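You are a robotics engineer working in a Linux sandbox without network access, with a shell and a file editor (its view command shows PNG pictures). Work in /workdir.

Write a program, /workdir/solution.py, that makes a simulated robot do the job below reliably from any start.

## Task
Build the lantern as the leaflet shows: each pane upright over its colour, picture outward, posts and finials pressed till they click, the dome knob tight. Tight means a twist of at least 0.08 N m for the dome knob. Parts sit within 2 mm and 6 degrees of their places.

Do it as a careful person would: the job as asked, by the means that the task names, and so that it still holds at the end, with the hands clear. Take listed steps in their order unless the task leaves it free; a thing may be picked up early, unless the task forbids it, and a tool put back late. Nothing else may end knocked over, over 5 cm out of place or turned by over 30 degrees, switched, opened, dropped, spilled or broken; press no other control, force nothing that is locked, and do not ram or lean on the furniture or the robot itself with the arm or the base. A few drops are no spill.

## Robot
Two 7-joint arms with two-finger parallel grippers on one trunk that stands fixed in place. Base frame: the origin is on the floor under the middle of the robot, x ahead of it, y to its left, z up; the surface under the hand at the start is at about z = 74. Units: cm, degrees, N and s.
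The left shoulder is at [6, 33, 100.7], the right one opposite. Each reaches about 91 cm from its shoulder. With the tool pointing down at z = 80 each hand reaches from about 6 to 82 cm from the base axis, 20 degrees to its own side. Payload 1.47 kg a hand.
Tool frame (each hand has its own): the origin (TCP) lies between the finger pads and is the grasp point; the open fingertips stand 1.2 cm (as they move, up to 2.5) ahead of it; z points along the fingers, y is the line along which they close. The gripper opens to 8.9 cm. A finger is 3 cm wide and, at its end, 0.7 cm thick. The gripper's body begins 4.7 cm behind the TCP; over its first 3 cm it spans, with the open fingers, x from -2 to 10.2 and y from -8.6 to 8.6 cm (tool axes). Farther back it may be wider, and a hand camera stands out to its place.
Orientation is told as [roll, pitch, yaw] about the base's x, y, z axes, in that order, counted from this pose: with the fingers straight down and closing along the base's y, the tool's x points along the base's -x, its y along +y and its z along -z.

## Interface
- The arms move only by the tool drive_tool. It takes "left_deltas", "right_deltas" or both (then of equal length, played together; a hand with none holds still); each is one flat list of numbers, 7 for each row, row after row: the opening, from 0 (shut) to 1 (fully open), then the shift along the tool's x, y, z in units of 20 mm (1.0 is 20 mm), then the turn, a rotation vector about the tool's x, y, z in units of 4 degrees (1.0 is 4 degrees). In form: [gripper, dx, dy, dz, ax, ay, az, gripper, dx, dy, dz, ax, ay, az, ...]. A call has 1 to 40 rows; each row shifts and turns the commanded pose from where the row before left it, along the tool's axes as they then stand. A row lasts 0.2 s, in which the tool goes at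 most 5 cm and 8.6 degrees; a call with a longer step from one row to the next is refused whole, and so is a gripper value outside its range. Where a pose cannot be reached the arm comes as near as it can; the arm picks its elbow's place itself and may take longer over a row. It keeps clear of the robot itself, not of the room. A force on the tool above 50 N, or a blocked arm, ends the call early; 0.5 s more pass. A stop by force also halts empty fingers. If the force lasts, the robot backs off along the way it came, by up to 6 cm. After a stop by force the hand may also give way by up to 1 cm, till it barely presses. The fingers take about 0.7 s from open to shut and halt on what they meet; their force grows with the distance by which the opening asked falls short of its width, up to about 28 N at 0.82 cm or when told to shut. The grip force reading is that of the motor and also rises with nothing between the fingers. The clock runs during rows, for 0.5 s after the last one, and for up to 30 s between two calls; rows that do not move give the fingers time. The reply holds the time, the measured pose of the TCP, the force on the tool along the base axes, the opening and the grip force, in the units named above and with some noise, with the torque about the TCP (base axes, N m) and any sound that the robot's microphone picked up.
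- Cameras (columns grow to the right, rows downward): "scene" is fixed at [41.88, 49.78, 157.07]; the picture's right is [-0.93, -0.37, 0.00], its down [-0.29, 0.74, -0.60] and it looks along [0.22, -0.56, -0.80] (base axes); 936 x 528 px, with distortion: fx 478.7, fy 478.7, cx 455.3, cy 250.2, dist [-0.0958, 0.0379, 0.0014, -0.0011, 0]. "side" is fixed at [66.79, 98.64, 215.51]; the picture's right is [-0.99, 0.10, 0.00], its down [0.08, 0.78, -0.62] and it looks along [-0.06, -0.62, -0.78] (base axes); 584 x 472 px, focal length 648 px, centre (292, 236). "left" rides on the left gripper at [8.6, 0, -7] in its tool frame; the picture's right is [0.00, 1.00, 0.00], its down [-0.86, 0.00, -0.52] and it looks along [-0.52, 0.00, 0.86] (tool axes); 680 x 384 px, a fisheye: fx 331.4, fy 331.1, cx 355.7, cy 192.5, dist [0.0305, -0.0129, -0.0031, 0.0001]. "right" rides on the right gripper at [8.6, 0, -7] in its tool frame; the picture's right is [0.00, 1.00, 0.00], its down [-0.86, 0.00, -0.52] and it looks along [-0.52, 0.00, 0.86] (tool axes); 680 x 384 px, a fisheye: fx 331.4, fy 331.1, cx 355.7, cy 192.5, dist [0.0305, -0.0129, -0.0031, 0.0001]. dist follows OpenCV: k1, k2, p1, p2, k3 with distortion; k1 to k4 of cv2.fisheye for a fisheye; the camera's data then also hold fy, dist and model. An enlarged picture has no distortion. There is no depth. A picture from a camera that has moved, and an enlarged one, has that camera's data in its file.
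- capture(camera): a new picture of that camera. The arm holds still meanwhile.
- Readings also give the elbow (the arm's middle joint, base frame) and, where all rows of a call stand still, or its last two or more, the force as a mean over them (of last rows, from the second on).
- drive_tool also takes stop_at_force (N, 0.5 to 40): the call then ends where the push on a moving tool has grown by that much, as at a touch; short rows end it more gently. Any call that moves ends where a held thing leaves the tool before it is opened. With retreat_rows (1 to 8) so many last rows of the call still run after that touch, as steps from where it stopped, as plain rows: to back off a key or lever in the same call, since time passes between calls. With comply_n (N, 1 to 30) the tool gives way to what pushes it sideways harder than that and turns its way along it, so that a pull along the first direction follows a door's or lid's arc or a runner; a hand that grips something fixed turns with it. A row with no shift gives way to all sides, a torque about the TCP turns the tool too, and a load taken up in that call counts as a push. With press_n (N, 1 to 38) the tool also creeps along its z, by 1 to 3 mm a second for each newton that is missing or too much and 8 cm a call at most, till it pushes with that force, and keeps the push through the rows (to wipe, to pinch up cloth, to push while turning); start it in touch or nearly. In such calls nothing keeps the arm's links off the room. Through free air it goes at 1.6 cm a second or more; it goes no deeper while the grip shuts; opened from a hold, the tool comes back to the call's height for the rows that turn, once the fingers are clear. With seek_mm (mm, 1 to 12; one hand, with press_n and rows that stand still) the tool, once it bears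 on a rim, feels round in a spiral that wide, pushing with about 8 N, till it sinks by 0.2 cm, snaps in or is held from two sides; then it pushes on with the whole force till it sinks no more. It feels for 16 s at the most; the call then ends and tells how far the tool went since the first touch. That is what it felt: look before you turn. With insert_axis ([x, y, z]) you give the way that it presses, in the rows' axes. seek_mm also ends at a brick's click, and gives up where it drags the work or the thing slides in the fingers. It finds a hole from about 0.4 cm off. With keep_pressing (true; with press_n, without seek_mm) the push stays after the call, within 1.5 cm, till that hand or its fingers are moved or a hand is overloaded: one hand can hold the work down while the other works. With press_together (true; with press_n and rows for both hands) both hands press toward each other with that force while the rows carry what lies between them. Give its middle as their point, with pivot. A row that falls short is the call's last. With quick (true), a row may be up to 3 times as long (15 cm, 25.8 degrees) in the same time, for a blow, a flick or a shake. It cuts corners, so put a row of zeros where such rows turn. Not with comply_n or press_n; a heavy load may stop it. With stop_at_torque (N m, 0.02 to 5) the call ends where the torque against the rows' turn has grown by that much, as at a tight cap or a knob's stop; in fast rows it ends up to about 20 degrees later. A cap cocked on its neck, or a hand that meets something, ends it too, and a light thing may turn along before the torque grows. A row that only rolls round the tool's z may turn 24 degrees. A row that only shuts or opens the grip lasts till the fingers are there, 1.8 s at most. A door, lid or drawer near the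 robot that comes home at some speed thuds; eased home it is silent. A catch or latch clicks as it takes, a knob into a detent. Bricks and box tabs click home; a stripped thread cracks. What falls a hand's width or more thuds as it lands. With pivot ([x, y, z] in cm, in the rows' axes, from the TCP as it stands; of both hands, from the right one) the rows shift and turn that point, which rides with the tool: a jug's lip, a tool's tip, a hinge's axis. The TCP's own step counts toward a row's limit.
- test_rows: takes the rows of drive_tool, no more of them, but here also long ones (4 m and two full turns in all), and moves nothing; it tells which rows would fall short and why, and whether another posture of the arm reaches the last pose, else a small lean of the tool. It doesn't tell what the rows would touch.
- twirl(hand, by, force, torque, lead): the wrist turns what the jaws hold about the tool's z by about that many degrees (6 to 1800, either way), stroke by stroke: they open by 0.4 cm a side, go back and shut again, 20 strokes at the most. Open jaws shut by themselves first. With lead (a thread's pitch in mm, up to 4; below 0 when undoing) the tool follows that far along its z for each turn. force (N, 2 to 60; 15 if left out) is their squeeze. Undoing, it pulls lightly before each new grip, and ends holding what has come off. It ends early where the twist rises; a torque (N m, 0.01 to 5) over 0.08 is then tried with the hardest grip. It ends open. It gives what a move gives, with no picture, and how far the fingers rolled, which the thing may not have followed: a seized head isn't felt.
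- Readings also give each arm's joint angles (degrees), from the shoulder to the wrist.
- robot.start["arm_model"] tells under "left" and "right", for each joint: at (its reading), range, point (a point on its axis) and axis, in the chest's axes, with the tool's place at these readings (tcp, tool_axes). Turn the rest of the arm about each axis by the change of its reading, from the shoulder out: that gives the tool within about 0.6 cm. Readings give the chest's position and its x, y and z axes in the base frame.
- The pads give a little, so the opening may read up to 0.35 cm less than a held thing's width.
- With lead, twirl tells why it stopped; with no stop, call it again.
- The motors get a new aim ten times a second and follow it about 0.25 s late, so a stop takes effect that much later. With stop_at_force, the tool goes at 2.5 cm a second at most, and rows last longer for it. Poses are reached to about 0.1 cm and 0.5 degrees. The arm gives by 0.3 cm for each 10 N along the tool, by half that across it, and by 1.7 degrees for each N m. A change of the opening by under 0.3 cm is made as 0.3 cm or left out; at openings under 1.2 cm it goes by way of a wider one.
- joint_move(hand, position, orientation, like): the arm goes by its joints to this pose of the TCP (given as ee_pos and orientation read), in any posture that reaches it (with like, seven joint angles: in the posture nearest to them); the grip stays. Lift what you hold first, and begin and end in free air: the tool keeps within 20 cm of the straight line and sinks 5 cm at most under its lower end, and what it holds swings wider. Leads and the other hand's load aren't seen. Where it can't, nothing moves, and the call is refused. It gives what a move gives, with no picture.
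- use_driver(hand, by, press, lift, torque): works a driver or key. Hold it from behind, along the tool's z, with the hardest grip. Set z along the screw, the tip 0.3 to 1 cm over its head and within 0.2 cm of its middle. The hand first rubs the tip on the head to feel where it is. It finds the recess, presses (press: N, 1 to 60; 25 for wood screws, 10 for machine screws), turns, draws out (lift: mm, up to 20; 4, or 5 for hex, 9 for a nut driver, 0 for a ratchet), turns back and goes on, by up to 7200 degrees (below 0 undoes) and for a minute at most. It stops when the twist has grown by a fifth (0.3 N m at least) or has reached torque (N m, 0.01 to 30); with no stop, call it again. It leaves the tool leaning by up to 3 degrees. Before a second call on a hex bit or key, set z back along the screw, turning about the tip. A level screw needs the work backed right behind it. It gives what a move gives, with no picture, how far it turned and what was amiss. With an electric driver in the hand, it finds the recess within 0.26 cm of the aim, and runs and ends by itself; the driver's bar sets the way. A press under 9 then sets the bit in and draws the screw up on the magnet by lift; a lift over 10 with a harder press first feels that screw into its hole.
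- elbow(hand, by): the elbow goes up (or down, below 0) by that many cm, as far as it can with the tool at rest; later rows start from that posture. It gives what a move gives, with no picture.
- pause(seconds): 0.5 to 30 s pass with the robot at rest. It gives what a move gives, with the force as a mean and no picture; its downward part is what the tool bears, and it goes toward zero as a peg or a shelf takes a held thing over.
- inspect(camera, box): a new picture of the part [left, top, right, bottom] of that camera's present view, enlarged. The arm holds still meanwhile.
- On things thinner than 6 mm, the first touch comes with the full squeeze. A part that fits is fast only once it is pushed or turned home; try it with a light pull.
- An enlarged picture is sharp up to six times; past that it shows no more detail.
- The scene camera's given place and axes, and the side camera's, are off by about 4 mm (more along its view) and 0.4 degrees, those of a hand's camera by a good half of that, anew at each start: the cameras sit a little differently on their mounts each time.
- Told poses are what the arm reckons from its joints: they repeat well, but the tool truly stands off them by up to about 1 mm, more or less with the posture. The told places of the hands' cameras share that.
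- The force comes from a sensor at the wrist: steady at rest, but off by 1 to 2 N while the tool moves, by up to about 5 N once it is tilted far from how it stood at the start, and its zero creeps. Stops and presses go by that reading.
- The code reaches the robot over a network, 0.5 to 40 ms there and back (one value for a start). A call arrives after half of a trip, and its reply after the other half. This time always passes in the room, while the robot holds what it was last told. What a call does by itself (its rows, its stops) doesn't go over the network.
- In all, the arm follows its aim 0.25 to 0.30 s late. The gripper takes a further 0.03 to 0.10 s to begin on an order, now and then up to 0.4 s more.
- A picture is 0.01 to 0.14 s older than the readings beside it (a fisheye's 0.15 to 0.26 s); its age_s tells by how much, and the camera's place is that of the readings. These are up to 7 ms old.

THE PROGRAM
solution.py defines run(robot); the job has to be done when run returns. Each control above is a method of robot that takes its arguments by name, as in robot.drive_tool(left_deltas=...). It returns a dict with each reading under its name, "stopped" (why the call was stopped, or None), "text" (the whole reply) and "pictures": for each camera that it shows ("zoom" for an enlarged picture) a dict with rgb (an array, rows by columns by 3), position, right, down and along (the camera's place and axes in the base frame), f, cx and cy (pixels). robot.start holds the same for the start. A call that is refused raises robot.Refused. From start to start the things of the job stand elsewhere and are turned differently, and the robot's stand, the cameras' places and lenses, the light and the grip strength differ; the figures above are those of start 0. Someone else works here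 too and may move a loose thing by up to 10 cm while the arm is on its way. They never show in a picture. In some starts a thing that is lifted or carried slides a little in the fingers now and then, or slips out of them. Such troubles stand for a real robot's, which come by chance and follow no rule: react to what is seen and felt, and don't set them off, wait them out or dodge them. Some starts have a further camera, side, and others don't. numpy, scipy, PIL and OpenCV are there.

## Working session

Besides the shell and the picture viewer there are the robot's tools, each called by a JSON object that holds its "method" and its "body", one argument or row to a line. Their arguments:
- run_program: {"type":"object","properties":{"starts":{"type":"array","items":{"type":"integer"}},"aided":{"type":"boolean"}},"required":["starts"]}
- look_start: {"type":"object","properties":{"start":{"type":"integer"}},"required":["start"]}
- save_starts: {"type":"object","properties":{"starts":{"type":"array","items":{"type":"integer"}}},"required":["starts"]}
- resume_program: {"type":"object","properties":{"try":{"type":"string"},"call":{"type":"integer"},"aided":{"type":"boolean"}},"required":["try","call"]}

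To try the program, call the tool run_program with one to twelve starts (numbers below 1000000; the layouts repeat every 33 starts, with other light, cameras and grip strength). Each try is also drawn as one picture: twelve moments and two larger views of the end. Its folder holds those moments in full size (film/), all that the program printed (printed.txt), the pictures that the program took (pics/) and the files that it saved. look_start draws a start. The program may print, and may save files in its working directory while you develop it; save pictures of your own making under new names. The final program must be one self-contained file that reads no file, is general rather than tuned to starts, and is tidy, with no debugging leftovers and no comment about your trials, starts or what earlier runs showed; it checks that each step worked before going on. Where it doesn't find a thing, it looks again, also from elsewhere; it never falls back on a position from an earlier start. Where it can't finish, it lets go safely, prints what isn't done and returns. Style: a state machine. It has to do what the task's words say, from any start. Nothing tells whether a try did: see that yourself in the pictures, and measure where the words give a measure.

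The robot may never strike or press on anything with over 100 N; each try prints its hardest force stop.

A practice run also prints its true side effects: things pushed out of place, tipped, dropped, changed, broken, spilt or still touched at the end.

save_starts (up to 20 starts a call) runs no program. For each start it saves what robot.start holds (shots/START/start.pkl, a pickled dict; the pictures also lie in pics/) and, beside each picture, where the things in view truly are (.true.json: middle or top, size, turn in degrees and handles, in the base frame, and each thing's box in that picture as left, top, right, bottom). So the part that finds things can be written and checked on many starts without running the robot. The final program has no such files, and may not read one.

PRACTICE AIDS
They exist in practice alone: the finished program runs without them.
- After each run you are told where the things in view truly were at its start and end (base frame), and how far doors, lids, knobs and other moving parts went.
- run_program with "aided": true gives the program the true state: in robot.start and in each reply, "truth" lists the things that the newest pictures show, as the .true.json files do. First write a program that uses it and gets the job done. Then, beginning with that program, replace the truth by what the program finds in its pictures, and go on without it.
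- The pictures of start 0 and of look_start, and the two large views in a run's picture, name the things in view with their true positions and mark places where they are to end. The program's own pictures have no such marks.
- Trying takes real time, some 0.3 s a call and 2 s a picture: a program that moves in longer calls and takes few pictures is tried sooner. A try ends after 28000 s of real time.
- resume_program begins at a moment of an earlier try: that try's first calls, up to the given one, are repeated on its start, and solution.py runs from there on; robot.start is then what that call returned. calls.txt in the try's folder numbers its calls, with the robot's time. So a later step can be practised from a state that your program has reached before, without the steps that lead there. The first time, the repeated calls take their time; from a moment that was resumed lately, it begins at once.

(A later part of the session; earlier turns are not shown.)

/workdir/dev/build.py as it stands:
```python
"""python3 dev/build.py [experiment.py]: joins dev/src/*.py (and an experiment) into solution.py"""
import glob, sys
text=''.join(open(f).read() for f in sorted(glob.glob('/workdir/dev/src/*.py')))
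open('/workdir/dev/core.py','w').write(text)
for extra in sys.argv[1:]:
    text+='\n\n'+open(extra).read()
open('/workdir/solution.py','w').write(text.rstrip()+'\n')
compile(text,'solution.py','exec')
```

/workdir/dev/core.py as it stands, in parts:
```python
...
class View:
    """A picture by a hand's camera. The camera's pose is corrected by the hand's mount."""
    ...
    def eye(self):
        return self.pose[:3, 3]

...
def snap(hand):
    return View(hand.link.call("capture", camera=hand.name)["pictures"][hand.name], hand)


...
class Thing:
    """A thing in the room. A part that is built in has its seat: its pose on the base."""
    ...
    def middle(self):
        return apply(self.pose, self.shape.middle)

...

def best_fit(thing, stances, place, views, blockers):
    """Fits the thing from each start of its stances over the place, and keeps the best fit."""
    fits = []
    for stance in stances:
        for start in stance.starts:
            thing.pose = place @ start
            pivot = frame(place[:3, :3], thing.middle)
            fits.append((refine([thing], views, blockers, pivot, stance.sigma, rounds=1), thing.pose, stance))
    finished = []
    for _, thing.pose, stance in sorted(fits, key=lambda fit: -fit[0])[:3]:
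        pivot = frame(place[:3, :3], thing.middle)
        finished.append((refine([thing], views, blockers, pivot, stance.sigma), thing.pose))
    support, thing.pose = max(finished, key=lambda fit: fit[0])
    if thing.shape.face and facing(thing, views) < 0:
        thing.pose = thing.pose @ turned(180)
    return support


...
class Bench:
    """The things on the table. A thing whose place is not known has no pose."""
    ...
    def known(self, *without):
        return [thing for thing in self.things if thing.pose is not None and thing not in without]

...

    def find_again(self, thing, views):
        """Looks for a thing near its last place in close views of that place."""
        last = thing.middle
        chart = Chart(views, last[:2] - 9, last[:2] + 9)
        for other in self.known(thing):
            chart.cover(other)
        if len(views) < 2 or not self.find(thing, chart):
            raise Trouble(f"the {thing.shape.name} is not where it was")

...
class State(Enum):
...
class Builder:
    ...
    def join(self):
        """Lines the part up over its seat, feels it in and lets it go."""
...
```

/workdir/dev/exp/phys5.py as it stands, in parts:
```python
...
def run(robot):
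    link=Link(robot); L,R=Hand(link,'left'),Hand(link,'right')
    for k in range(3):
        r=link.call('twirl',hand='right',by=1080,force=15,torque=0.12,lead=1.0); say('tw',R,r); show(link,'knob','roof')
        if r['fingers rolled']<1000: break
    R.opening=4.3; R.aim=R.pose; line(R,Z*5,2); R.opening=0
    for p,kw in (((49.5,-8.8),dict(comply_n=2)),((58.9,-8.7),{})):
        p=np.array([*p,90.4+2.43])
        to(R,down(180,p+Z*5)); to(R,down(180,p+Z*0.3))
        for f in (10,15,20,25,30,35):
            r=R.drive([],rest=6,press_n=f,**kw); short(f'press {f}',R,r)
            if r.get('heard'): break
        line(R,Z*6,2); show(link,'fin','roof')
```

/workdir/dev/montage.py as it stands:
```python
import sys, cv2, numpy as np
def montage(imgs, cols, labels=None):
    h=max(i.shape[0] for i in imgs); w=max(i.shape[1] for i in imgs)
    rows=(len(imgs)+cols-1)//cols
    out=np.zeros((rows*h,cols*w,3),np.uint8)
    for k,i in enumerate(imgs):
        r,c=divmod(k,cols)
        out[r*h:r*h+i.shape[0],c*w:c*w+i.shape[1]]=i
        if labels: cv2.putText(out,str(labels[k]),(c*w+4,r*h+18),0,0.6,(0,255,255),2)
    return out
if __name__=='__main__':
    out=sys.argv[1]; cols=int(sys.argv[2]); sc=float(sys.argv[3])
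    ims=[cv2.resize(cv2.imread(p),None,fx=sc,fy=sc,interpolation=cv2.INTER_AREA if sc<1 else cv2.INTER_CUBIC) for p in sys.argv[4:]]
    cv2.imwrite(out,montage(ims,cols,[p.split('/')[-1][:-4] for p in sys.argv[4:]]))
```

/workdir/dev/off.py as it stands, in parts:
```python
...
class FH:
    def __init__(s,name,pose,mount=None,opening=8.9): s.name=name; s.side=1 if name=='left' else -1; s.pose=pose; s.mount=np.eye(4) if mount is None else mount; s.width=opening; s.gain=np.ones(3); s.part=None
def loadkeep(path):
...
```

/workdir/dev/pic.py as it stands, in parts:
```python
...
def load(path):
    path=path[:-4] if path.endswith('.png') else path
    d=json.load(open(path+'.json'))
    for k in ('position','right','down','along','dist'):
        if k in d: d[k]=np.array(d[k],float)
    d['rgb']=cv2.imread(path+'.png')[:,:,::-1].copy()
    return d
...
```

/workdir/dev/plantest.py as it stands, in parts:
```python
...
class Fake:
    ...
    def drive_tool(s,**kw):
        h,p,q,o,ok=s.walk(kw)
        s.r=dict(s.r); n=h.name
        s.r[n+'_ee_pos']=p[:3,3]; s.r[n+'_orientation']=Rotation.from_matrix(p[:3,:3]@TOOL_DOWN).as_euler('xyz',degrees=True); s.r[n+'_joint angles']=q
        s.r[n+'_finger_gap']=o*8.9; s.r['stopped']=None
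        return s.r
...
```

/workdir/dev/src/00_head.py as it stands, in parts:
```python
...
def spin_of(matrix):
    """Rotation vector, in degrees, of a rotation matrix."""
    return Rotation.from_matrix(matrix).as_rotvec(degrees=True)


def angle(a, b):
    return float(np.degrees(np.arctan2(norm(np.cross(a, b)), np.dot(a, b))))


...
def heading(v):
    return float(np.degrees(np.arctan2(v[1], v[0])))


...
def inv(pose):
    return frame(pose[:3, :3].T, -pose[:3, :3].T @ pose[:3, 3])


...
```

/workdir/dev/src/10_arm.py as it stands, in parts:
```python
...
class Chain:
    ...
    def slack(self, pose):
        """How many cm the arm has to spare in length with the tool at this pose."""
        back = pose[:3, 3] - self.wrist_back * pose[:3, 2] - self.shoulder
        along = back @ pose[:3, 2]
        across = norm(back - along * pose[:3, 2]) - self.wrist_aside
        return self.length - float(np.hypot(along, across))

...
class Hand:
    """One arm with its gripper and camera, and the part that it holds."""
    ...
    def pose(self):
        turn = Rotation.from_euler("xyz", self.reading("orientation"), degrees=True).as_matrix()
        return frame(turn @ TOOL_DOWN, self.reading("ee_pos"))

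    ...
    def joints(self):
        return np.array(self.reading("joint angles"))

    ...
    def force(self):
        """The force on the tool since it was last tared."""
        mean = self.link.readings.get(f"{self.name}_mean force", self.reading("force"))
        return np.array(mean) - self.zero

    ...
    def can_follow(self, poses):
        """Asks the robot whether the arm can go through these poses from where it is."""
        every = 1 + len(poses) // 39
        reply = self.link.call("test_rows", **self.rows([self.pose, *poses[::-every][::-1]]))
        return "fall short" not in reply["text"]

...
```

```bash
cd /workdir && df -h . | tail -1; du -sh runs; ls runs/020_start2 runs/020_start2/pics; cat runs/020_start2/calls.txt | head -20; cat runs/020_start2/pics/$(ls runs/020_start2/pics | grep zoom | grep json | head -1); python3 - <<'E'
import pickle
d=pickle.load(open('runs/019_start103/keep/gather.pkl','rb'))
for v in d['views'][3:7]:
    print({k:(x.shape if hasattr(x,'shape') else x) for k,x in v['data'].items()})
E
```

```text
/dev/vda        252G  2.2G   80G   3% /
503M	runs
runs/020_start2:
calls.txt
film
film.png
pics
printed.txt
solution.py

runs/020_start2/pics:
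000_left.json
000_left.png
000_right.json
000_right.png
000_scene.json
000_scene.png
000_side.json
000_side.png
001_left.json
001_left.png
002_right.json
002_right.png
006_left.json
006_left.png
007_zoom.json
007_zoom.png
009_right.json
009_right.png
010_zoom.json
010_zoom.png
1 0.1 s capture
2 0.1 s capture
3 8.7 s drive_tool
4 10.0 s drive_tool
5 10.0 s capture
6 10.0 s inspect
7 13.0 s drive_tool
8 13.0 s capture
9 13.0 s inspect
10 13.0 s test_rows
11 13.0 s test_rows
12 13.0 s test_rows
13 13.0 s test_rows
14 13.1 s test_rows
{"position": [27.99, 35.9, 116.09], "right": [0.8383, 0.5453, 0.0016], "down": [0.2967, -0.4587, 0.8376], "along": [0.4575, -0.7017, -0.5462], "f": 1312.1, "cx": 338.7, "cy": 339.9, "age_s": 0.194}{'position': (3,), 'right': (3,), 'down': (3,), 'along': (3,), 'f': 331.4, 'cx': 355.7, 'cy': 192.5, 'fy': 331.1, 'dist': (4,), 'model': 'fisheye', 'age_s': 0.216, 'rgb': (384, 680, 3)}
{'position': (3,), 'right': (3,), 'down': (3,), 'along': (3,), 'f': 331.4, 'cx': 355.7, 'cy': 192.5, 'fy': 331.1, 'dist': (4,), 'model': 'fisheye', 'age_s': 0.236, 'rgb': (384, 680, 3)}
{'position': (3,), 'right': (3,), 'down': (3,), 'along': (3,), 'f': 1253.8, 'cx': 346.9, 'cy': 349.9, 'age_s': 0.211, 'rgb': (680, 680, 3)}
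{'position': (3,), 'right': (3,), 'down': (3,), 'along': (3,), 'f': 1226.5, 'cx': 367.0, 'cy': 359.8, 'age_s': 0.211, 'rgb': (680, 680, 3)}
```

```bash
cd /workdir && cat > dev/exp/trace.py <<'E'
import pickle, os, time, sys, traceback
np.set_printoptions(precision=2,suppress=True,linewidth=200)
os.makedirs('keep',exist_ok=True)
class G: b=None; state='init'; calls=0; views=[]; log=open('keep/log.txt','w'); t0=time.time(); stop=None; cpu=0
def log(*a):
    t=G.b.link.readings.get('t',0) if G.b else 0
    print(f'{G.calls:4d} {t:6.1f}',*a,file=G.log,flush=True)
def snapshot():
    b=G.b; B=b.bench; j=b.job
    return dict(things=[(t.pose,t.seat) for t in (B.table,B.mat,*B.things)],state=G.state,call=G.calls,
        hands={h.name:dict(pose=h.pose,width=h.width,mount=h.mount,gain=h.gain,hold=h.hold,joints=h.joints,parked=h.parked,opening=h.opening,part=B.things.index(h.part) if h.part else None) for h in b.pilot.hands},
        job=j and dict(hand=j.hand.name,part=B.things.index(j.part),grasp=vars(j.grasp),goal=j.goal,seat=j.seat),unfastened=[B.things.index(p) for p in b.unfastened],truth=b.link.readings.get('truth'))
def wrapm(cls,name,after):
    f=getattr(cls,name) if cls else globals()[name]
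    def g(*a,**k):
        t=time.time(); r=f(*a,**k); after(r,time.time()-t,*a,**k); return r
    if cls: setattr(cls,name,g)
    else: globals()[name]=g
def _view(r,dt,v,pic,hand):
    G.views.append(dict(data={k:x for k,x in pic.items() if k!='rgb'},hand=hand.name,snap=snapshot())); log(f'   view {len(G.views)-1} {hand.name} f={pic["f"]:.0f}')
wrapm(View,'__init__',_view)
def _call(r,dt,link,name,**k):
    G.calls+=1
    if r.get('heard'): log('   HEARD',r['heard'])
    if r.get('stopped'): log('   stopped',name,str(r['stopped'])[:150])
    if name=='test_rows' and 'fall short' in r['text']: log('   test:',r['text'][:230])
    if name=='twirl': log('   twirl',r.get('fingers rolled'),r.get(k['hand']+'_ee_pos'),r.get(k['hand']+'_force'),r.get(k['hand']+'_finger_gap'))
wrapm(Link,'call',_call)
_refine=refine
def refine(things,views,blockers,pivot,sigma,*a,**k):
    before=things[0].pose; s=_refine(things,views,blockers,pivot,sigma,*a,**k)
    if sys._getframe(1).f_code.co_name!='best_fit':
        e=inv(pivot)@things[0].pose@inv(before)@pivot
        log(f'   fit {things[0].shape.name} x{len(views)} support {s:.2f}',e[:3,3],spin_of(e[:3,:3]).round(1))
    return s
_feel=Hand.feel_down
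def feel(h,depth,limit,**k):
    z=h.pose[2,3]; p=h.pose[:2,3]; c=G.calls; r=_feel(h,depth,limit,**k); log(f'   feel {depth:.2f} left {r:.2f} z {h.pose[2,3]:.2f} force',h.force.round(1),'aside',h.pose[:2,3]-p,'calls',G.calls-c); return r
Hand.feel_down=feel
wrapm(Hand,'grip',lambda r,dt,h,o: log(f'   grip {o:.2f} -> {h.width:.2f}',h.force.round(1)))
wrapm(Pilot,'fly',lambda r,dt,p,h,g: log(f'   fly {h.name} {r}',g[:3,3].round(1),f'lean {angle(g[:3,2],-Z):.0f} cam {heading(g[:3,0]):.0f}',h.joints.round(0),f'slack {h.chain.slack(g):.1f}'))
wrapm(Bench,'find_again',lambda r,dt,B,t,v: log(f'   found {t.shape.name}',t.middle,f'tilt {t.tilt:.0f} heading {heading(t.pose[:3,2]):.0f} {dt:.1f}s'))
def _survey(r,dt,B,v,held):
    log('   survey missing',[t.shape.name for t in r],f'{dt:.0f}s')
    log('     '+' | '.join(f'{t.shape.name[:6]} {t.middle.round(1).tolist()} t{t.tilt:.0f} h{heading(t.pose[:3,2 if t.lies else 0]):.0f}' for t in [B.mat]+B.known() if t.seat is None or t is B.base))
    G.views[-1]['after']=snapshot()
wrapm(Bench,'survey',_survey)
def _wrap_state(name):
    f=getattr(Builder,name)
    def g(b):
        G.b=b; G.state=name; j=b.job
        log(name.upper(),f'[{time.time()-G.t0:.0f}s]',*((j.part.shape.name,j.hand.name,'seat' if j.seat is not None else 'mat',j.goal[:3,3].round(1),f'cost {j.grasp.cost:.1f}') if name=='pick' else ()))
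        if G.stop and G.stop(b,name): return State.DONE
        try: return f(b)
        except Trouble as e: log('!! TROUBLE',e); save(); raise
    setattr(Builder,name,g)
for s in State:
    if s is not State.DONE: _wrap_state(s.name.lower())
def save(): pickle.dump(dict(views=G.views,last=snapshot()),open('keep/trace.pkl','wb'))
_run=run
def run(robot):
    try: _run(robot)
    except Exception: log(traceback.format_exc()); raise
    finally: save(); print(f'[{G.calls} calls, {len(G.views)} views, {time.time()-G.t0:.0f}s real, t={G.b.link.readings["t"]:.0f}]')
E
cat > dev/exp/surveyonly.py <<'E'
G.stop=lambda b,name: name=='choose' or b.failures>=2
E
cat >> dev/off.py <<'E'
class Trace:
    def __init__(s,folder):
        s.folder=folder; d=pickle.load(open(f'{folder}/keep/trace.pkl','rb')); s.views=d['views']; s.last=d['last']; s.index={}
        for f in sorted(glob.glob(f'{folder}/pics/*.json')):
            if f.endswith('.true.json'): continue
            j=json.load(open(f)); s.index.setdefault(s.key(j),[]).append(f[:-5]+'.png')
        s.hands={n:FH(n,np.eye(4)) for n in('left','right')}
    def key(s,j): return (j['f'],j['cx'],j['cy'],j.get('age_s'),*np.round(j['position'],2))
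    def bench(s,snap):
        if isinstance(snap,int): snap=s.views[snap]['snap']
        B=Bench()
        for t,(p,seat) in zip((B.table,B.mat,*B.things),snap['things']): t.pose,t.seat=p,seat
        for n,h in snap['hands'].items():
            H=s.hands[n]; H.pose,H.width,H.mount,H.gain,H.hold=h['pose'],h['width'],h['mount'],h['gain'],h['hold']; H.part=None if h['part'] is None else B.things[h['part']]
        j=snap['job']; B.part=j and B.things[j['part']]; B.job=j
        return B
    def view(s,i):
        v=s.views[i]; h=v['snap']['hands'][v['hand']]; H=s.hands[v['hand']]; keep=H.pose,H.width,H.part
        H.pose,H.width=h['pose'],h['width']; H.part=None if h['part'] is None else Thing(Bench().things[h['part']].shape,h['pose']@h['hold'])
        w=View({**v['data'],'rgb':cv2.imread(s.index[s.key(v['data'])][0])[:,:,::-1].copy()},H); H.pose,H.width,H.part=keep
        return w
E
python3 dev/build.py dev/exp/trace.py dev/exp/surveyonly.py
```

```text
(no output)
```

{"method": "run_program", "body": {
  "starts": [203],
  "aided": true
}}

```text
start 203: the program ran to its end; ended at 109 s after 54 calls; force stops 0; side effects: none; picture: runs/021_start203/film.png
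truly, at the start (base frame, cm): battery tea light middle [42.2, 9.6, 76.6], turned -21.0 degrees; blue pane middle [63.8, 22.3, 80.3], turned -90.0 degrees; green pane middle [47.8, 22.3, 80.3], turned -90.0 degrees; yellow pane middle [63.8, 32.7, 80.3], turned -90.0 degrees; red pane middle [47.8, 32.7, 80.3], turned -90.0 degrees; lantern roof middle [57.0, -20.2, 77.6], turned -90.0 degrees; grooved post middle [69.0, -7.7, 80.8], turned -90.0 degrees; grooved post middle [69.0, -12.9, 80.8], turned -90.0 degrees; grooved post middle [69.0, -18.1, 80.8], turned -90.0 degrees; grooved post middle [69.0, -23.3, 80.8], turned -90.0 degrees; corner finial middle [71.0, 1.0, 75.7], turned -31.0 degrees; corner finial middle [48.4, 10.9, 75.7], turned 17.0 degrees; corner finial middle [48.5, 3.7, 75.7], turned 15.0 degrees; corner finial middle [59.6, -6.3, 75.7], turned -38.0 degrees; dome knob middle [48.0, -6.9, 76.2], turned 29.0 degrees; front pane rack middle [48.0, 27.5, 75.9], turned -90.0 degrees
truly, at the end (base frame, cm): battery tea light middle [42.2, 9.6, 76.6], turned -21.0 degrees; blue pane middle [63.8, 22.3, 80.3], turned -90.0 degrees; green pane middle [47.8, 22.3, 80.3], turned -90.0 degrees; yellow pane middle [63.8, 32.7, 80.3], turned -90.0 degrees; red pane middle [47.8, 32.7, 80.3], turned -90.0 degrees; lantern roof middle [57.0, -20.2, 77.6], turned -90.0 degrees; grooved post middle [69.0, -7.7, 80.8], turned -90.0 degrees; grooved post middle [69.0, -12.9, 80.8], turned -90.0 degrees; grooved post middle [69.0, -18.1, 80.8], turned -90.0 degrees; grooved post middle [69.0, -23.3, 80.8], turned -90.0 degrees; corner finial middle [71.0, 1.0, 75.7], turned -31.0 degrees; corner finial middle [48.4, 10.9, 75.7], turned 17.0 degrees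; corner finial middle [48.5, 3.7, 75.7], turned 15.0 degrees; corner finial middle [59.6, -6.3, 75.7], turned -38.0 degrees; dome knob middle [48.0, -6.9, 76.2], turned 29.0 degrees; lantern base middle [59.0, 6.0, 75.8], turned -90.0 degrees
[54 calls, 14 views, 92s real, t=109]
```

```bash
cd /workdir && cat runs/021_start203/keep/log.txt; cat runs/021_start203/printed.txt
```

```text
   2    0.0 SURVEY [1s]
   5   11.1    fly left True [ 33.9  30.9 113.3] lean 26 cam 123 [-36. -48.  10. 132.  33.  93.  97.] slack 28.2
   7   13.7    fly right True [ 36.5 -24.  111.2] lean 8 cam 180 [  72.  -48.  -32.  126.  -29.   91. -134.] slack 25.0
   8   13.7    view 0 right f=331
  10   21.0    fly right True [ 49.2 -24.  107.2] lean 36 cam -0 [ 23. -32.  -8. 143. -23.  36.  30.] slack 32.3
  11   21.0    view 1 right f=331
  13   24.4    fly right True [ 49.2  -2.  107.2] lean 36 cam -0 [ 25.  -9.  17. 121. -30.  44.  60.] slack 22.6
  14   24.4    view 2 right f=331
  16   30.2    fly right True [ 33.9 -30.9 113.3] lean 26 cam -123 [  4. -49. -11. 134.  14.  82. 118.] slack 28.2
  19   42.0    fly left True [ 36.5   2.  111.2] lean 8 cam 180 [  40.  -12.    8.  108.   -4.   79. -132.] slack 17.0
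  20   42.0    view 3 left f=331
  22   45.5    fly left True [ 36.5  26.  111.2] lean 8 cam 180 [  32.  -39.  -12.  128.  -10.   83. -157.] slack 25.3
  23   45.5    view 4 left f=331
  25   52.7    fly left True [ 49.2  22.  107.2] lean 36 cam -0 [-15. -35.  29. 142.  13.  34.   6.] slack 31.8
  26   52.7    view 5 left f=331
  28   57.6    fly left True [55.9  6.3 92.4] lean 30 cam -0 [-86. -16. 116. 126.  -4.  21.  37.] slack 24.4
  29   57.6    view 6 left f=1246
  31   62.5    fly left True [55.1  0.9 91.3] lean 15 cam -90 [-113.  -20.  146.  108.    4.   42.  -57.] slack 17.1
  32   62.5    view 7 left f=1121
  34   67.3    fly left True [53.9  6.3 91.8] lean 0 cam 180 [-126.  -19.  152.  103.   10.   60. -157.] slack 15.1
  35   67.3    view 8 left f=1106
  38   77.6    fly left True [55.1 11.7 91.3] lean 15 cam 90 [-80. -34.  99. 120.  40.  46.  88.] slack 22.6
  39   77.6    view 9 left f=1120
  39   77.6    fit base x7 support 0.83 [-0.29 -0.25 -0.02] [-0.  -0.2  0.2]
  41   83.0    fly left True [ 38.8  37.  113.3] lean 26 cam 123 [-55. -37.  19. 123.  37.  94.  86.] slack 24.4
  43   89.4    fly right True [55.6  6.  92.3] lean 30 cam -0 [ 28.  22.  17. 105. -44.  39.  74.] slack 16.9
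  44   89.4    view 10 right f=1237
  46   94.3    fly right True [54.8 11.4 91.2] lean 15 cam 90 [ 20.  37.  35.  84. -37.  59. -25.] slack 9.4
  47   94.3    view 11 right f=1114
  49   99.1    fly right True [53.6  6.  91.8] lean 0 cam 180 [   3.   42.   53.   82.  -34.   73. -122.] slack 8.7
  50   99.1    view 12 right f=1100
  53  109.4    fly right True [54.8  0.6 91.2] lean 15 cam -90 [ 31.  18.   6. 106. -16.  44. 138.] slack 16.5
  54  109.4    view 13 right f=1122
  54  109.4    fit base x7 support 0.88 [0.   0.08 0.02] [-0.1 -0.  -0. ]
  54  109.4    survey missing [] 13s
  54  109.4      mat [56.5, 6.1, 74.4] t0 h0 | base [59.0, 6.1, 75.8] t0 h0 | roof [57.0, -20.1, 76.4] t1 h0 | post [69.0, -23.1, 81.4] t0 h-3 | post [68.9, -17.9, 81.5] t0 h-1 | post [68.9, -12.7, 81.5] t0 h0 | post [69.0, -7.6, 81.4] t0 h2 | leafle [90.4, -6.1, 87.7] t0 h-6 | green  [47.4, 22.3, 80.4] t1 h-179 | blue p [63.8, 22.4, 80.3] t5 h180 | red pa [47.2, 32.6, 80.0] t7 h-180 | yellow [63.8, 32.7, 80.2] t4 h-180 | post r [69.2, -15.4, 75.6] t0 h1 | pane r [48.0, 27.5, 75.4] t0 h-0 | pane r [63.9, 27.5, 75.5] t0 h-0 | tea li [42.1, 9.6, 76.3] t14 h-1 | dome k [48.3, -7.4, 76.5] t92 h119 | finial [59.3, -6.6, 76.0] t92 h53 | finial [48.5, 10.5, 76.0] t93 h108 | finial [48.4, 4.2, 75.9] t88 h-77 | finial [70.7, 0.7, 76.0] t93 h62
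  54  109.4 CHOOSE [92s]
[54 calls, 14 views, 92s real, t=109]
```

```bash
cd /workdir && cat > dev/exp/limit.py <<'E'
G.stop=lambda b,name: b.failures>=3
E
python3 dev/build.py dev/exp/trace.py dev/exp/limit.py
```

```text
(no output)
```

{"method": "run_program", "body": {
  "starts": [200],
  "aided": true
}}

```text
start 200: the program ran to its end; ended at 1385 s after 872 calls; force stops 0; side effects: ln finial is still touched; picture: runs/022_start200/film.png
truly, at the start (base frame, cm): battery tea light middle [65.9, 3.5, 76.6], turned -121.0 degrees; blue pane middle [58.8, 12.3, 80.3], turned -90.0 degrees; green pane middle [42.8, 12.3, 80.3], turned -90.0 degrees; yellow pane middle [58.8, 22.7, 80.3], turned -90.0 degrees; red pane middle [42.8, 22.7, 80.3], turned -90.0 degrees; lantern roof middle [52.0, -30.2, 77.6], turned -90.0 degrees; grooved post middle [64.0, -17.7, 80.8], turned -90.0 degrees; grooved post middle [64.0, -22.9, 80.8], turned -90.0 degrees; grooved post middle [64.0, -28.1, 80.8], turned -90.0 degrees; grooved post middle [64.0, -33.3, 80.8], turned -90.0 degrees; corner finial middle [63.7, -1.2, 75.7], turned 61.0 degrees; corner finial middle [37.6, -3.1, 75.7], turned 49.0 degrees; corner finial middle [37.0, -37.0, 75.7], turned -28.0 degrees; corner finial middle [39.2, -19.2, 75.7], turned 85.0 degrees; dome knob middle [43.4, -18.4, 76.2], turned -74.0 degrees; front pane rack middle [43.0, 17.5, 75.9], turned -90.0 degrees
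truly, at the end (base frame, cm): battery tea light middle [54.0, -4.2, 77.6], turned 0.0 degrees; blue pane middle [58.7, -4.2, 81.7], turned 90.0 degrees; green pane middle [54.0, 0.5, 81.7], turned -180.0 degrees; yellow pane middle [54.0, -8.9, 81.7], turned 0.0 degrees; red pane middle [49.3, -4.2, 81.7], turned -90.0 degrees; lantern roof middle [54.0, -4.2, 88.8], turned 0.0 degrees; grooved post middle [58.7, 0.6, 81.3], turned 0.0 degrees; grooved post middle [58.7, -8.9, 81.3], turned 0.0 degrees; grooved post middle [49.3, 0.5, 81.3], turned 0.0 degrees; grooved post middle [49.3, -8.9, 81.3], turned 0.0 degrees; corner finial middle [58.7, -8.9, 88.9], turned -55.0 degrees; corner finial middle [58.7, 0.5, 88.9], turned 34.0 degrees; corner finial middle [37.0, -37.0, 75.7], turned -28.0 degrees; corner finial middle [58.8, -8.9, 91.7], turned -53.0 degrees; dome knob middle [43.4, -18.4, 76.2], turned -74.0 degrees; lantern base middle [54.0, -4.2, 75.8], turned -90.0 degrees
verify: the finial is not in its place
survey: the finial is not to be seen
join: the finial does not go in
[872 calls, 105 views, 1459s real, t=1385]
```

```bash
cd /workdir && cat runs/022_start200/keep/log.txt | grep -v "  view " | sed -n '24,330p' | cut -c1-170 | grep -v "fly" | cut -c6-
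```

```text
 131.8    found tea light [65.93  3.51 75.76] tilt 0 heading 0 0.2s
 137.8 PICK [105s] tea light left seat [54.  -4.  75.7] cost 0.0
 148.7    fit tea light x1 support 0.62 [-0.02 -0.05  0.  ] [ 1.2 -1.9  0. ]
 158.9    grip 0.00 -> 3.71 [-0.4 -0.1  0.4]
 160.5 JOIN [118s]
 167.1    fit base x1 support 0.84 [0.04 0.03 0.1 ] [-0.1  0.2  0.1]
 167.1    fit base x1 support 0.90 [0.08 0.21 0.19] [ 0.3 -0.2 -0. ]
 167.1    fit tea light x2 support 0.39 [ 0.02  0.04 -0.06] [ 0.   0.9 -0. ]
 167.1    fit tea light x2 support 0.40 [ 0.02  0.04 -0.07] [0.  1.3 0. ]
 176.3    feel 0.65 left 0.03 z 79.57 force [ 0.1 -0.1  0.1] aside [0.04 0.01] calls 5
 182.2    feel 0.57 left 0.26 z 79.26 force [-2.6  1.5  6.1] aside [-0.02 -0.02] calls 5
 186.1    grip 5.35 -> 5.30 [-0.2 -0.1  0.2]
 188.4 VERIFY [145s]
 188.4    fit tea light x1 support 0.77 [-0.   -0.04 -0.02] [ 0.1 -0.1  0.1]
 188.4 CHOOSE [146s]
 198.3    found finial [64.13 -1.4  75.79] tilt 87 heading 152 0.5s
 210.1 PICK [160s] finial right mat [39.5 -9.  75.6] cost 0.6
 220.9    fit finial x1 support 0.80 [-0.07  0.08  0.03] [-2.4 -0.8 -0.4]
 227.3    grip 0.00 -> 1.72 [-0.   0.2  0.1]
 228.9 SET_DOWN [170s]
 242.0    feel 1.20 left 0.61 z 77.53 force [-0.7 -0.5  2.4] aside [0.   0.02] calls 6
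 244.7    grip 3.15 -> 3.12 [-0.1 -0.1  0. ]
 247.1 CHOOSE [185s]
 247.1 PICK [185s] post right seat [58.7  0.7 76.8] cost 0.0
 257.3    fit post x1 support 0.87 [ 0.02 -0.03  0.01] [ 0.4  0.1 -0.5]
 264.8    grip 0.00 -> 1.60 [-0.  -0.   0.3]
 266.4 JOIN [197s]
 272.0    fit base x1 support 0.83 [-0.04  0.09  0.03] [ 0.2  0.4 -0. ]
 272.0    fit base x1 support 0.84 [ 0.08 -0.15  0.15] [-0.2 -0.2 -0. ]
 272.0    fit post x2 support 0.81 [ 0.06 -0.05  0.02] [-0.1 -0.5 -0.4]
 272.0    fit post x2 support 0.81 [ 0.05 -0.05  0.02] [-0.1 -0.4 -0.4]
 281.0    feel 0.75 left 0.01 z 86.02 force [-0.2 -0.1  0.2] aside [-0.01 -0.03] calls 6
 286.8    feel 0.65 left 0.33 z 85.70 force [-1.4 -1.1  4.9] aside [0.04 0.02] calls 5
 291.9    grip 3.20 -> 3.20 [-0.1 -0.2  0.3]
 294.2 VERIFY [224s]
 294.2    fit post x1 support 0.82 [-0.   -0.02  0.07] [ 0.   0.3 -0.1]
 294.2 CHOOSE [225s]
 294.2 FASTEN [225s]
 300.4    fit base x1 support 0.83 [-0.01 -0.04  0.04] [ 0.2  0.1 -0.1]
 314.6    HEARD snap
 314.6    feel 1.50 left 0.91 z 89.26 force [-1.8 -1.6 14.5] aside [0.14 0.11] calls 10
 320.8 CHOOSE [245s]
 320.8 PICK [245s] post right seat [58.7 -8.7 76.8] cost 0.0
 329.2    fit post x1 support 0.89 [0.01 0.02 0.01] [0.4 0.2 1.9]
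 337.2    grip 0.00 -> 1.60 [-0.1 -0.1  0.2]
 338.7 JOIN [255s]
 344.1    fit base x1 support 0.88 [-0.01  0.03  0.02] [-0.1  0.3  0.1]
 344.1    fit base x1 support 0.89 [ 0.13 -0.14  0.12] [-0.2 -0.2 -0.1]
 344.1    fit post x2 support 0.81 [ 0.14 -0.03 -0.01] [-0.3 -0.4 -0.1]
 344.1    fit post x2 support 0.81 [ 0.15 -0.03 -0.02] [-0.3 -0.4 -0.1]
 355.9    feel 0.75 left 0.00 z 85.94 force [ 0.1  0.2 -0. ] aside [0.01 0.  ] calls 6
 360.5    feel 0.66 left 0.35 z 85.63 force [-0.5 -0.1  4.1] aside [0.06 0.04] calls 4
 364.4    grip 3.20 -> 3.20 [0.  0.  0.1]
 366.8 VERIFY [283s]
 366.8    fit post x1 support 0.80 [-0.01 -0.03  0.08] [ 0.1 -0.   0. ]
 366.8 CHOOSE [284s]
 366.8 FASTEN [284s]
 372.9    fit base x1 support 0.80 [ 0.03 -0.05 -0.02] [-0.2 -0.1  0.1]
 387.1    HEARD snap
 387.1    feel 1.50 left 1.01 z 89.25 force [-2.1 -2.4 17.5] aside [ 0.27 -0.02] calls 10
 392.2 CHOOSE [305s]
 392.2 PICK [305s] post right seat [49.3  0.7 76.7] cost 0.0
 400.4    fit post x1 support 0.85 [0.   0.08 0.04] [ 0.2 -0.2 -1.8]
 408.2    grip 0.00 -> 1.60 [-0.2  0.1  0. ]
 409.8 JOIN [316s]
 415.1    fit base x1 support 0.91 [0.01 0.08 0.01] [-0.   0.3  0. ]
 415.1    fit base x1 support 0.88 [ 0.07 -0.09  0.21] [-0.2 -0.2 -0.1]
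 415.1    fit post x2 support 0.79 [ 0.08 -0.05 -0.07] [ 0.   0.1 -0.2]
 415.1    fit post x2 support 0.79 [ 0.08 -0.05 -0.07] [ 0.   0.1 -0.2]
 428.4    feel 0.75 left 0.03 z 85.99 force [0.3 0.  0. ] aside [0.06 0.01] calls 6
 434.2    feel 0.70 left 0.32 z 85.61 force [-0.5 -0.5  4.2] aside [0.02 0.01] calls 5
 438.1    grip 3.20 -> 3.20 [0.1 0.1 0.3]
 440.4 VERIFY [348s]
 440.4    fit post x1 support 0.89 [-0.02  0.06  0.01] [-0.   0.1  0. ]
 440.4 CHOOSE [349s]
 440.4 FASTEN [349s]
 446.4    fit base x1 support 0.86 [-0.03  0.    0.08] [ 0.  -0.2  0.1]
 461.8    HEARD snap
 461.8    feel 1.50 left 0.95 z 89.25 force [-5.4 -2.9 21.8] aside [0.09 0.18] calls 11
 468.0 CHOOSE [371s]
 468.0 PICK [372s] post right seat [49.3 -8.6 76.8] cost 0.0
 476.2    fit post x1 support 0.85 [-0.04  0.17  0.07] [ 0.1 -0.5 -1.1]
 482.6    grip 0.00 -> 1.60 [ 0.1 -0.1  0.3]
 484.2 JOIN [381s]
 489.8    fit base x1 support 0.86 [ 0.    0.   -0.02] [-0.1  0.3 -0.1]
 489.8    fit base x1 support 0.87 [ 0.1  -0.12  0.16] [-0.1 -0.2 -0. ]
 489.8    fit post x2 support 0.81 [ 0.14 -0.01 -0.12] [-0.1 -0.2 -0.1]
 489.8    fit post x2 support 0.81 [ 0.14 -0.   -0.12] [-0.1 -0.2 -0.1]
 504.1    feel 0.75 left 0.00 z 85.80 force [-0.1  0.1  0.1] aside [-0.03  0.01] calls 7
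 508.8    feel 0.61 left 0.32 z 85.51 force [-0.7 -0.4  4.5] aside [0.06 0.04] calls 4
 512.7    grip 3.20 -> 3.20 [-0.1  0.   0.2]
 515.0 VERIFY [413s]
 515.0    fit post x1 support 0.88 [-0.04  0.02  0.04] [-0.1 -0.   0.3]
 515.0 CHOOSE [414s]
 515.0 FASTEN [414s]
 520.7    fit base x1 support 0.85 [-0.03 -0.06  0.05] [-0.1 -0.1  0.1]
 536.2    HEARD snap
 536.2    feel 1.50 left 0.93 z 89.23 force [-9.7 -5.2 25.8] aside [0.12 0.07] calls 11
 542.4 CHOOSE [436s]
 542.4 PICK [436s] green pane right seat [54.   0.8 76.8] cost 0.0
 546.0    fit green pane x1 support 0.51 [-0.19  0.05  0.11] [0.3 2.6 0.4]
 556.5    grip 0.00 -> 0.27 [0.1 0.1 0.1]
 558.3 JOIN [446s]
 563.3    fit base x1 support 0.85 [-0.02  0.09  0.05] [ 0.1  0.3 -0.1]
 563.3    fit base x1 support 0.87 [ 0.1  -0.14  0.19] [-0.1 -0.1  0. ]
 563.3    fit green pane x2 support 0.45 [ 0.13 -0.04 -0.14] [-0.4  0.1  0.3]
 563.3    fit green pane x2 support 0.45 [ 0.13 -0.05 -0.14] [-0.4  0.1  0.3]
 580.2    feel 1.10 left 0.04 z 94.60 force [-0.1 -0.   0.1] aside [ 0.02 -0.03] calls 9
 591.5    feel 8.60 left -0.05 z 85.95 force [-0.1  0.1  0.1] aside [-0.03 -0.01] calls 7
 599.6    feel 0.89 left 0.29 z 85.35 force [-1.4 -0.8  5.6] aside [0.   0.03] calls 7
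 603.5    grip 1.90 -> 1.87 [-0.2  0.   0.5]
 605.9 VERIFY [500s]
 605.9    fit green pane x1 support 0.66 [-0.04 -0.    0.02] [-0.  -0.3  0.2]
 605.9 CHOOSE [501s]
 612.2 PICK [505s] blue pane left seat [58.7 -3.8 76.8] cost 0.0
 616.9    fit blue pane x1 support 0.53 [-0.06  0.03  0.08] [ 0.1 -1.2 -0.3]
 623.3    grip 0.00 -> 0.27 [0.  0.  0.2]
 625.1 JOIN [516s]
 632.5    fit base x1 support 0.75 [-0.02 -0.1   0.09] [0.1 0.2 0.1]
 632.5    fit base x1 support 0.87 [0.03 0.23 0.18] [ 0.2 -0.1  0.2]
 632.5    fit blue pane x2 support 0.41 [ 0.16 -0.09 -0.25] [-0.  -0.8  0.6]
 632.5    fit blue pane x2 support 0.41 [ 0.16 -0.09 -0.25] [-0.  -0.8  0.6]
 647.0    feel 1.10 left 0.62 z 95.17 force [-0.8  0.2  5.7] aside [ 0.05 -0.11] calls 7
 666.4    feel 1.10 left 0.04 z 94.63 force [ 0.3  0.2 -0.1] aside [0.01 0.03] calls 8
 676.8    feel 8.60 left -0.06 z 85.97 force [ 0.5 -0.3 -0.3] aside [-0.06 -0.01] calls 6
 684.9    feel 0.94 left 0.38 z 85.41 force [-0.9  0.3  4.9] aside [ 0.05 -0.04] calls 7
 690.0    grip 1.90 -> 1.87 [ 0.1 -0.2  0.1]
 692.4 VERIFY [622s]
 692.4    fit blue pane x1 support 0.84 [-0.01 -0.    0.03] [-0.2 -0.3  0.6]
 692.4 CHOOSE [623s]
 692.4 PICK [623s] red pane left seat [49.2 -4.  76.8] cost 0.0
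 699.5    fit red pane x1 support 0.48 [-0.19  0.13  0.09] [0.1 4.8 1.5]
 706.2    grip 0.00 -> 0.27 [ 0.2  0.  -0. ]
 707.9 JOIN [636s]
 711.9    fit base x1 support 0.86 [-0.01  0.09  0.06] [-0.2 -0.   0.6]
 711.9    fit base x1 support 0.86 [0.07 0.2  0.13] [ 0.2 -0.1  0.1]
 711.9    fit red pane x2 support 0.55 [ 0.26 -0.03 -0.24] [-0.4  0.8 -0. ]
 711.9    fit red pane x2 support 0.55 [ 0.26 -0.03 -0.24] [-0.4  0.8 -0. ]
 725.9    feel 1.10 left 0.02 z 94.54 force [ 0.2 -0.   0.1] aside [-0.03 -0.05] calls 9
 736.3    feel 8.60 left -0.06 z 85.88 force [ 0.1 -0.1  0. ] aside [-0.02  0.03] calls 6
 744.5    feel 0.86 left 0.27 z 85.29 force [-0.5 -0.2  4.6] aside [ 0.02 -0.01] calls 7
 749.5    grip 1.90 -> 1.87 [ 0.2 -0.1  0.3]
 751.9 VERIFY [707s]
 751.9    fit red pane x1 support 0.71 [ 0.03 -0.    0.02] [0.2 0.2 0.1]
 751.9 CHOOSE [708s]
 751.9 PICK [709s] yellow pane left seat [54.  -8.6 76.8] cost 0.0
 755.9    fit yellow pane x1 support 0.54 [-0.05  0.11  0.06] [ 0.  -1.5 -0.2]
 766.4    grip 0.00 -> 0.27 [ 0.2 -0.2  0.1]
 768.1 JOIN [721s]
 778.5    fit base x1 support 0.79 [-0.06 -0.02  0.06] [ 0.1 -0.   0.3]
 778.5    fit base x1 support 0.82 [0.07 0.17 0.18] [ 0.2 -0.   0. ]
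 778.5    fit yellow pane x2 support 0.54 [ 0.19  0.03 -0.22] [-0.2 -0.  -0.7]
 778.5    fit yellow pane x2 support 0.54 [ 0.19  0.03 -0.22] [-0.2 -0.  -0.7]
 796.6    feel 1.10 left -0.07 z 94.41 force [ 0.   0.  -0.2] aside [-0.01  0.06] calls 10
 806.7    feel 8.60 left -0.03 z 85.78 force [ 0.3  0.6 -0. ] aside [-0.03 -0.03] calls 6
 814.9    feel 0.74 left 0.26 z 85.30 force [-1.6  0.8  5.4] aside [ 0.01 -0.01] calls 7
 819.9    grip 1.90 -> 1.87 [-0.   0.1 -0.1]
 822.3 VERIFY [804s]
 822.3    fit yellow pane x1 support 0.66 [0.03 0.   0.03] [-0.3  0.2 -0.2]
 822.3 CHOOSE [805s]
 834.0 PICK [812s] roof right seat [53.9 -3.9 86. ] cost 0.0
 838.4    fit roof x1 support 0.87 [ 0.01  0.06 -0.42] [-0.5 -0.  -0. ]
 844.9    grip 0.00 -> 3.39 [-0.4  0.   0.5]
 846.5 JOIN [822s]
 851.8    fit base x1 support 0.81 [0.11 0.01 0.05] [ 0.   0.2 -0.2]
 851.8    fit base x1 support 0.82 [ 0.05 -0.09  0.01] [-0.  -0.  -0.1]
 851.8    fit roof x2 support 0.44 [ 0.07 -0.03 -0.13] [ 0.3 -0.9  0. ]
 851.8    fit roof x2 support 0.44 [ 0.08 -0.03 -0.15] [ 0.4 -1.   0. ]
 867.1    feel 0.75 left -0.02 z 91.93 force [-0.8 -0.2  1.4] aside [0.03 0.08] calls 7
 872.5    feel 0.64 left 0.33 z 91.62 force [-0.1 -0.6  6. ] aside [0.02 0.01] calls 4
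 876.4    grip 5.00 -> 4.99 [-0.  -0.1  1.6]
 878.8 VERIFY [861s]
 878.8    fit roof x1 support 0.84 [ 0.02  0.13 -0.13] [-0.   0.1  0.1]
 878.8 CHOOSE [862s]
 887.8    found finial [38.   -3.38 75.71] tilt 90 heading 140 0.5s
 887.8 PICK [869s] finial right mat [ 50.5 -26.8  75. ] cost 0.9
 892.9    fit finial x1 support 0.82 [-0.13  0.05  0.09] [-0.8  1.7  0. ]
 899.5    grip 0.00 -> 1.72 [ 0.  -0.1  0.1]
 901.0 SET_DOWN [879s]
 916.0    feel 1.20 left 0.68 z 77.56 force [-1.4 -0.   5.5] aside [-0.01  0.01] calls 6
 918.7    grip 3.15 -> 3.12 [-0.1  0.2  0. ]
 921.1 CHOOSE [899s]
 931.7    found finial [ 50.51 -26.84  75.69] tilt 0 heading 0 0.6s
 931.7 PICK [907s] finial right seat [58.6  0.9 87.4] cost 0.0
 938.8    fit finial x1 support 0.63 [ 0.   -0.08  0.09] [ 0.5  0.1 -0. ]
 945.2    grip 0.00 -> 1.79 [-0.  -0.1  0.1]
 946.7 JOIN [918s]
 953.1    fit roof x1 support 0.84 [ 0.01  0.12 -0.  ] [-0.  -0.1 -0. ]
 953.1    fit roof x1 support 0.71 [-0.33 -0.29 -0.06] [0.1 0.  0. ]
 953.1    fit finial x2 support 0.77 [-0.04 -0.02  0.07] [-0.4 -2.7  0. ]
 953.1    fit finial x2 support 0.77 [-0.03 -0.02  0.06] [-0.4 -2.9 -0. ]
 965.1    feel 0.65 left 0.03 z 90.69 force [ 0.1 -0.2  0.2] aside [ 0.02 -0.02] calls 5
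 970.9    feel 0.56 left 0.20 z 90.33 force [ 0.2 -0.4  4.9] aside [ 0.02 -0.01] calls 5
 976.0    grip 3.35 -> 3.28 [ 0.1 -0.3  0.2]
 978.3 VERIFY [964s]
 978.3    fit finial x1 support 0.52 [-0.05 -0.16  0.12] [ 0.4  0.2 -0.2]
 978.3 CHOOSE [965s]
 978.3 FASTEN [965s]
 983.5    fit roof x1 support 0.82 [-0.11 -0.05 -0.13] [-0.1  0.1  0.1]
 995.3    HEARD snap
 995.3    feel 1.50 left 0.98 z 92.69 force [-1.8  0.1 11.3] aside [ 0.02 -0.04] calls 8
1000.4 CHOOSE [994s]
1009.5    found finial [38.73 -9.04 75.59] tilt 90 heading -180 0.6s
1009.5 PICK [1003s] finial right mat [ 50.5 -26.8  75. ] cost 0.9
1014.0    fit finial x1 support 0.84 [-0.14 -0.02  0.13] [ 0.9  1.1 -0.2]
1020.4    grip 0.00 -> 1.72 [0. 0. 0.]
1022.0 SET_DOWN [1012s]
1038.0    feel 1.20 left 0.63 z 77.51 force [-0.1  0.   2. ] aside [0.01 0.  ] calls 6
1040.7    grip 3.15 -> 3.12 [-0.   0.   0.1]
1043.0 CHOOSE [1035s]
1053.5    found finial [ 50.43 -27.01  75.69] tilt 0 heading 0 0.6s
1053.5 PICK [1044s] finial right seat [58.7 -8.6 87.2] cost 0.0
1060.5    fit finial x1 support 0.64 [ 0.01 -0.07  0.09] [ 0.5  0.1 -0. ]
1069.7    grip 0.00 -> 1.79 [0.  0.1 0. ]
1071.3 JOIN [1056s]
1076.8    fit roof x1 support 0.74 [ 0.15 -0.02  0.01] [-0.3  0.2 -0.2]
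1076.8    fit roof x1 support 0.15 [0.07 0.14 0.05] [ 0.5  0.3 -2.2]
1076.8    fit finial x1 support 0.76 [ 0.04  0.01 -0.03] [-0.6 -0.6  0. ]
1076.8    fit finial x1 support 0.76 [ 0.05  0.   -0.04] [-0.5 -0.8 -0. ]
1085.9    feel 0.65 left -0.01 z 90.79 force [ 0.2 -0.2  1.1] aside [0. 0.] calls 6
1092.9    feel 0.54 left 0.04 z 90.29 force [-0.3 -0.1  4.2] aside [ 0.04 -0.01] calls 6
1096.8    grip 3.35 -> 3.28 [-0.  -0.1  0.2]
1099.2 VERIFY [1098s]
1099.2    fit finial x1 support 0.20 [-0.08 -0.19  0.19] [-0.4  1.1  0. ]
1102.9    fit finial x1 support 0.16 [-0.07 -0.13  0.19] [1.4 0.1 0.1]
1108.4    fit finial x1 support 0.26 [0.02 0.06 0.14] [0.3 4.3 0.2]
1115.7    fit finial x1 support 0.22 [-0.16  0.02 -0.07] [ 0.5 -2.2  0. ]
1115.7 !! TROUBLE the finial is not in its place
1115.7 RECOVER [1111s]
1115.7 SURVEY [1111s]
1160.5    survey missing ['finial'] 5s
1160.5      mat [51.5, -3.9, 74.3] t0 h-0 | base [53.9, -3.8, 75.7] t0 h1 | leafle [86.6, -4.9, 87.6] t0 h6 | post r [64.1, -25.5, 75.5] t0 h0 | pane r [42.9, 17.6, 
1160.5 !! TROUBLE the finial is not to be seen
1160.5 RECOVER [1151s]
1160.5 SURVEY [1151s]
1216.1    survey missing ['finial'] 5s
1216.1      mat [51.5, -3.9, 74.3] t0 h-0 | base [53.9, -3.9, 75.7] t0 h1 | leafle [86.6, -3.9, 87.6] t0 h6 | post r [64.1, -25.5, 75.6] t0 h0 | pane r [42.9, 17.5, 
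1216.1 CHOOSE [1197s]
```

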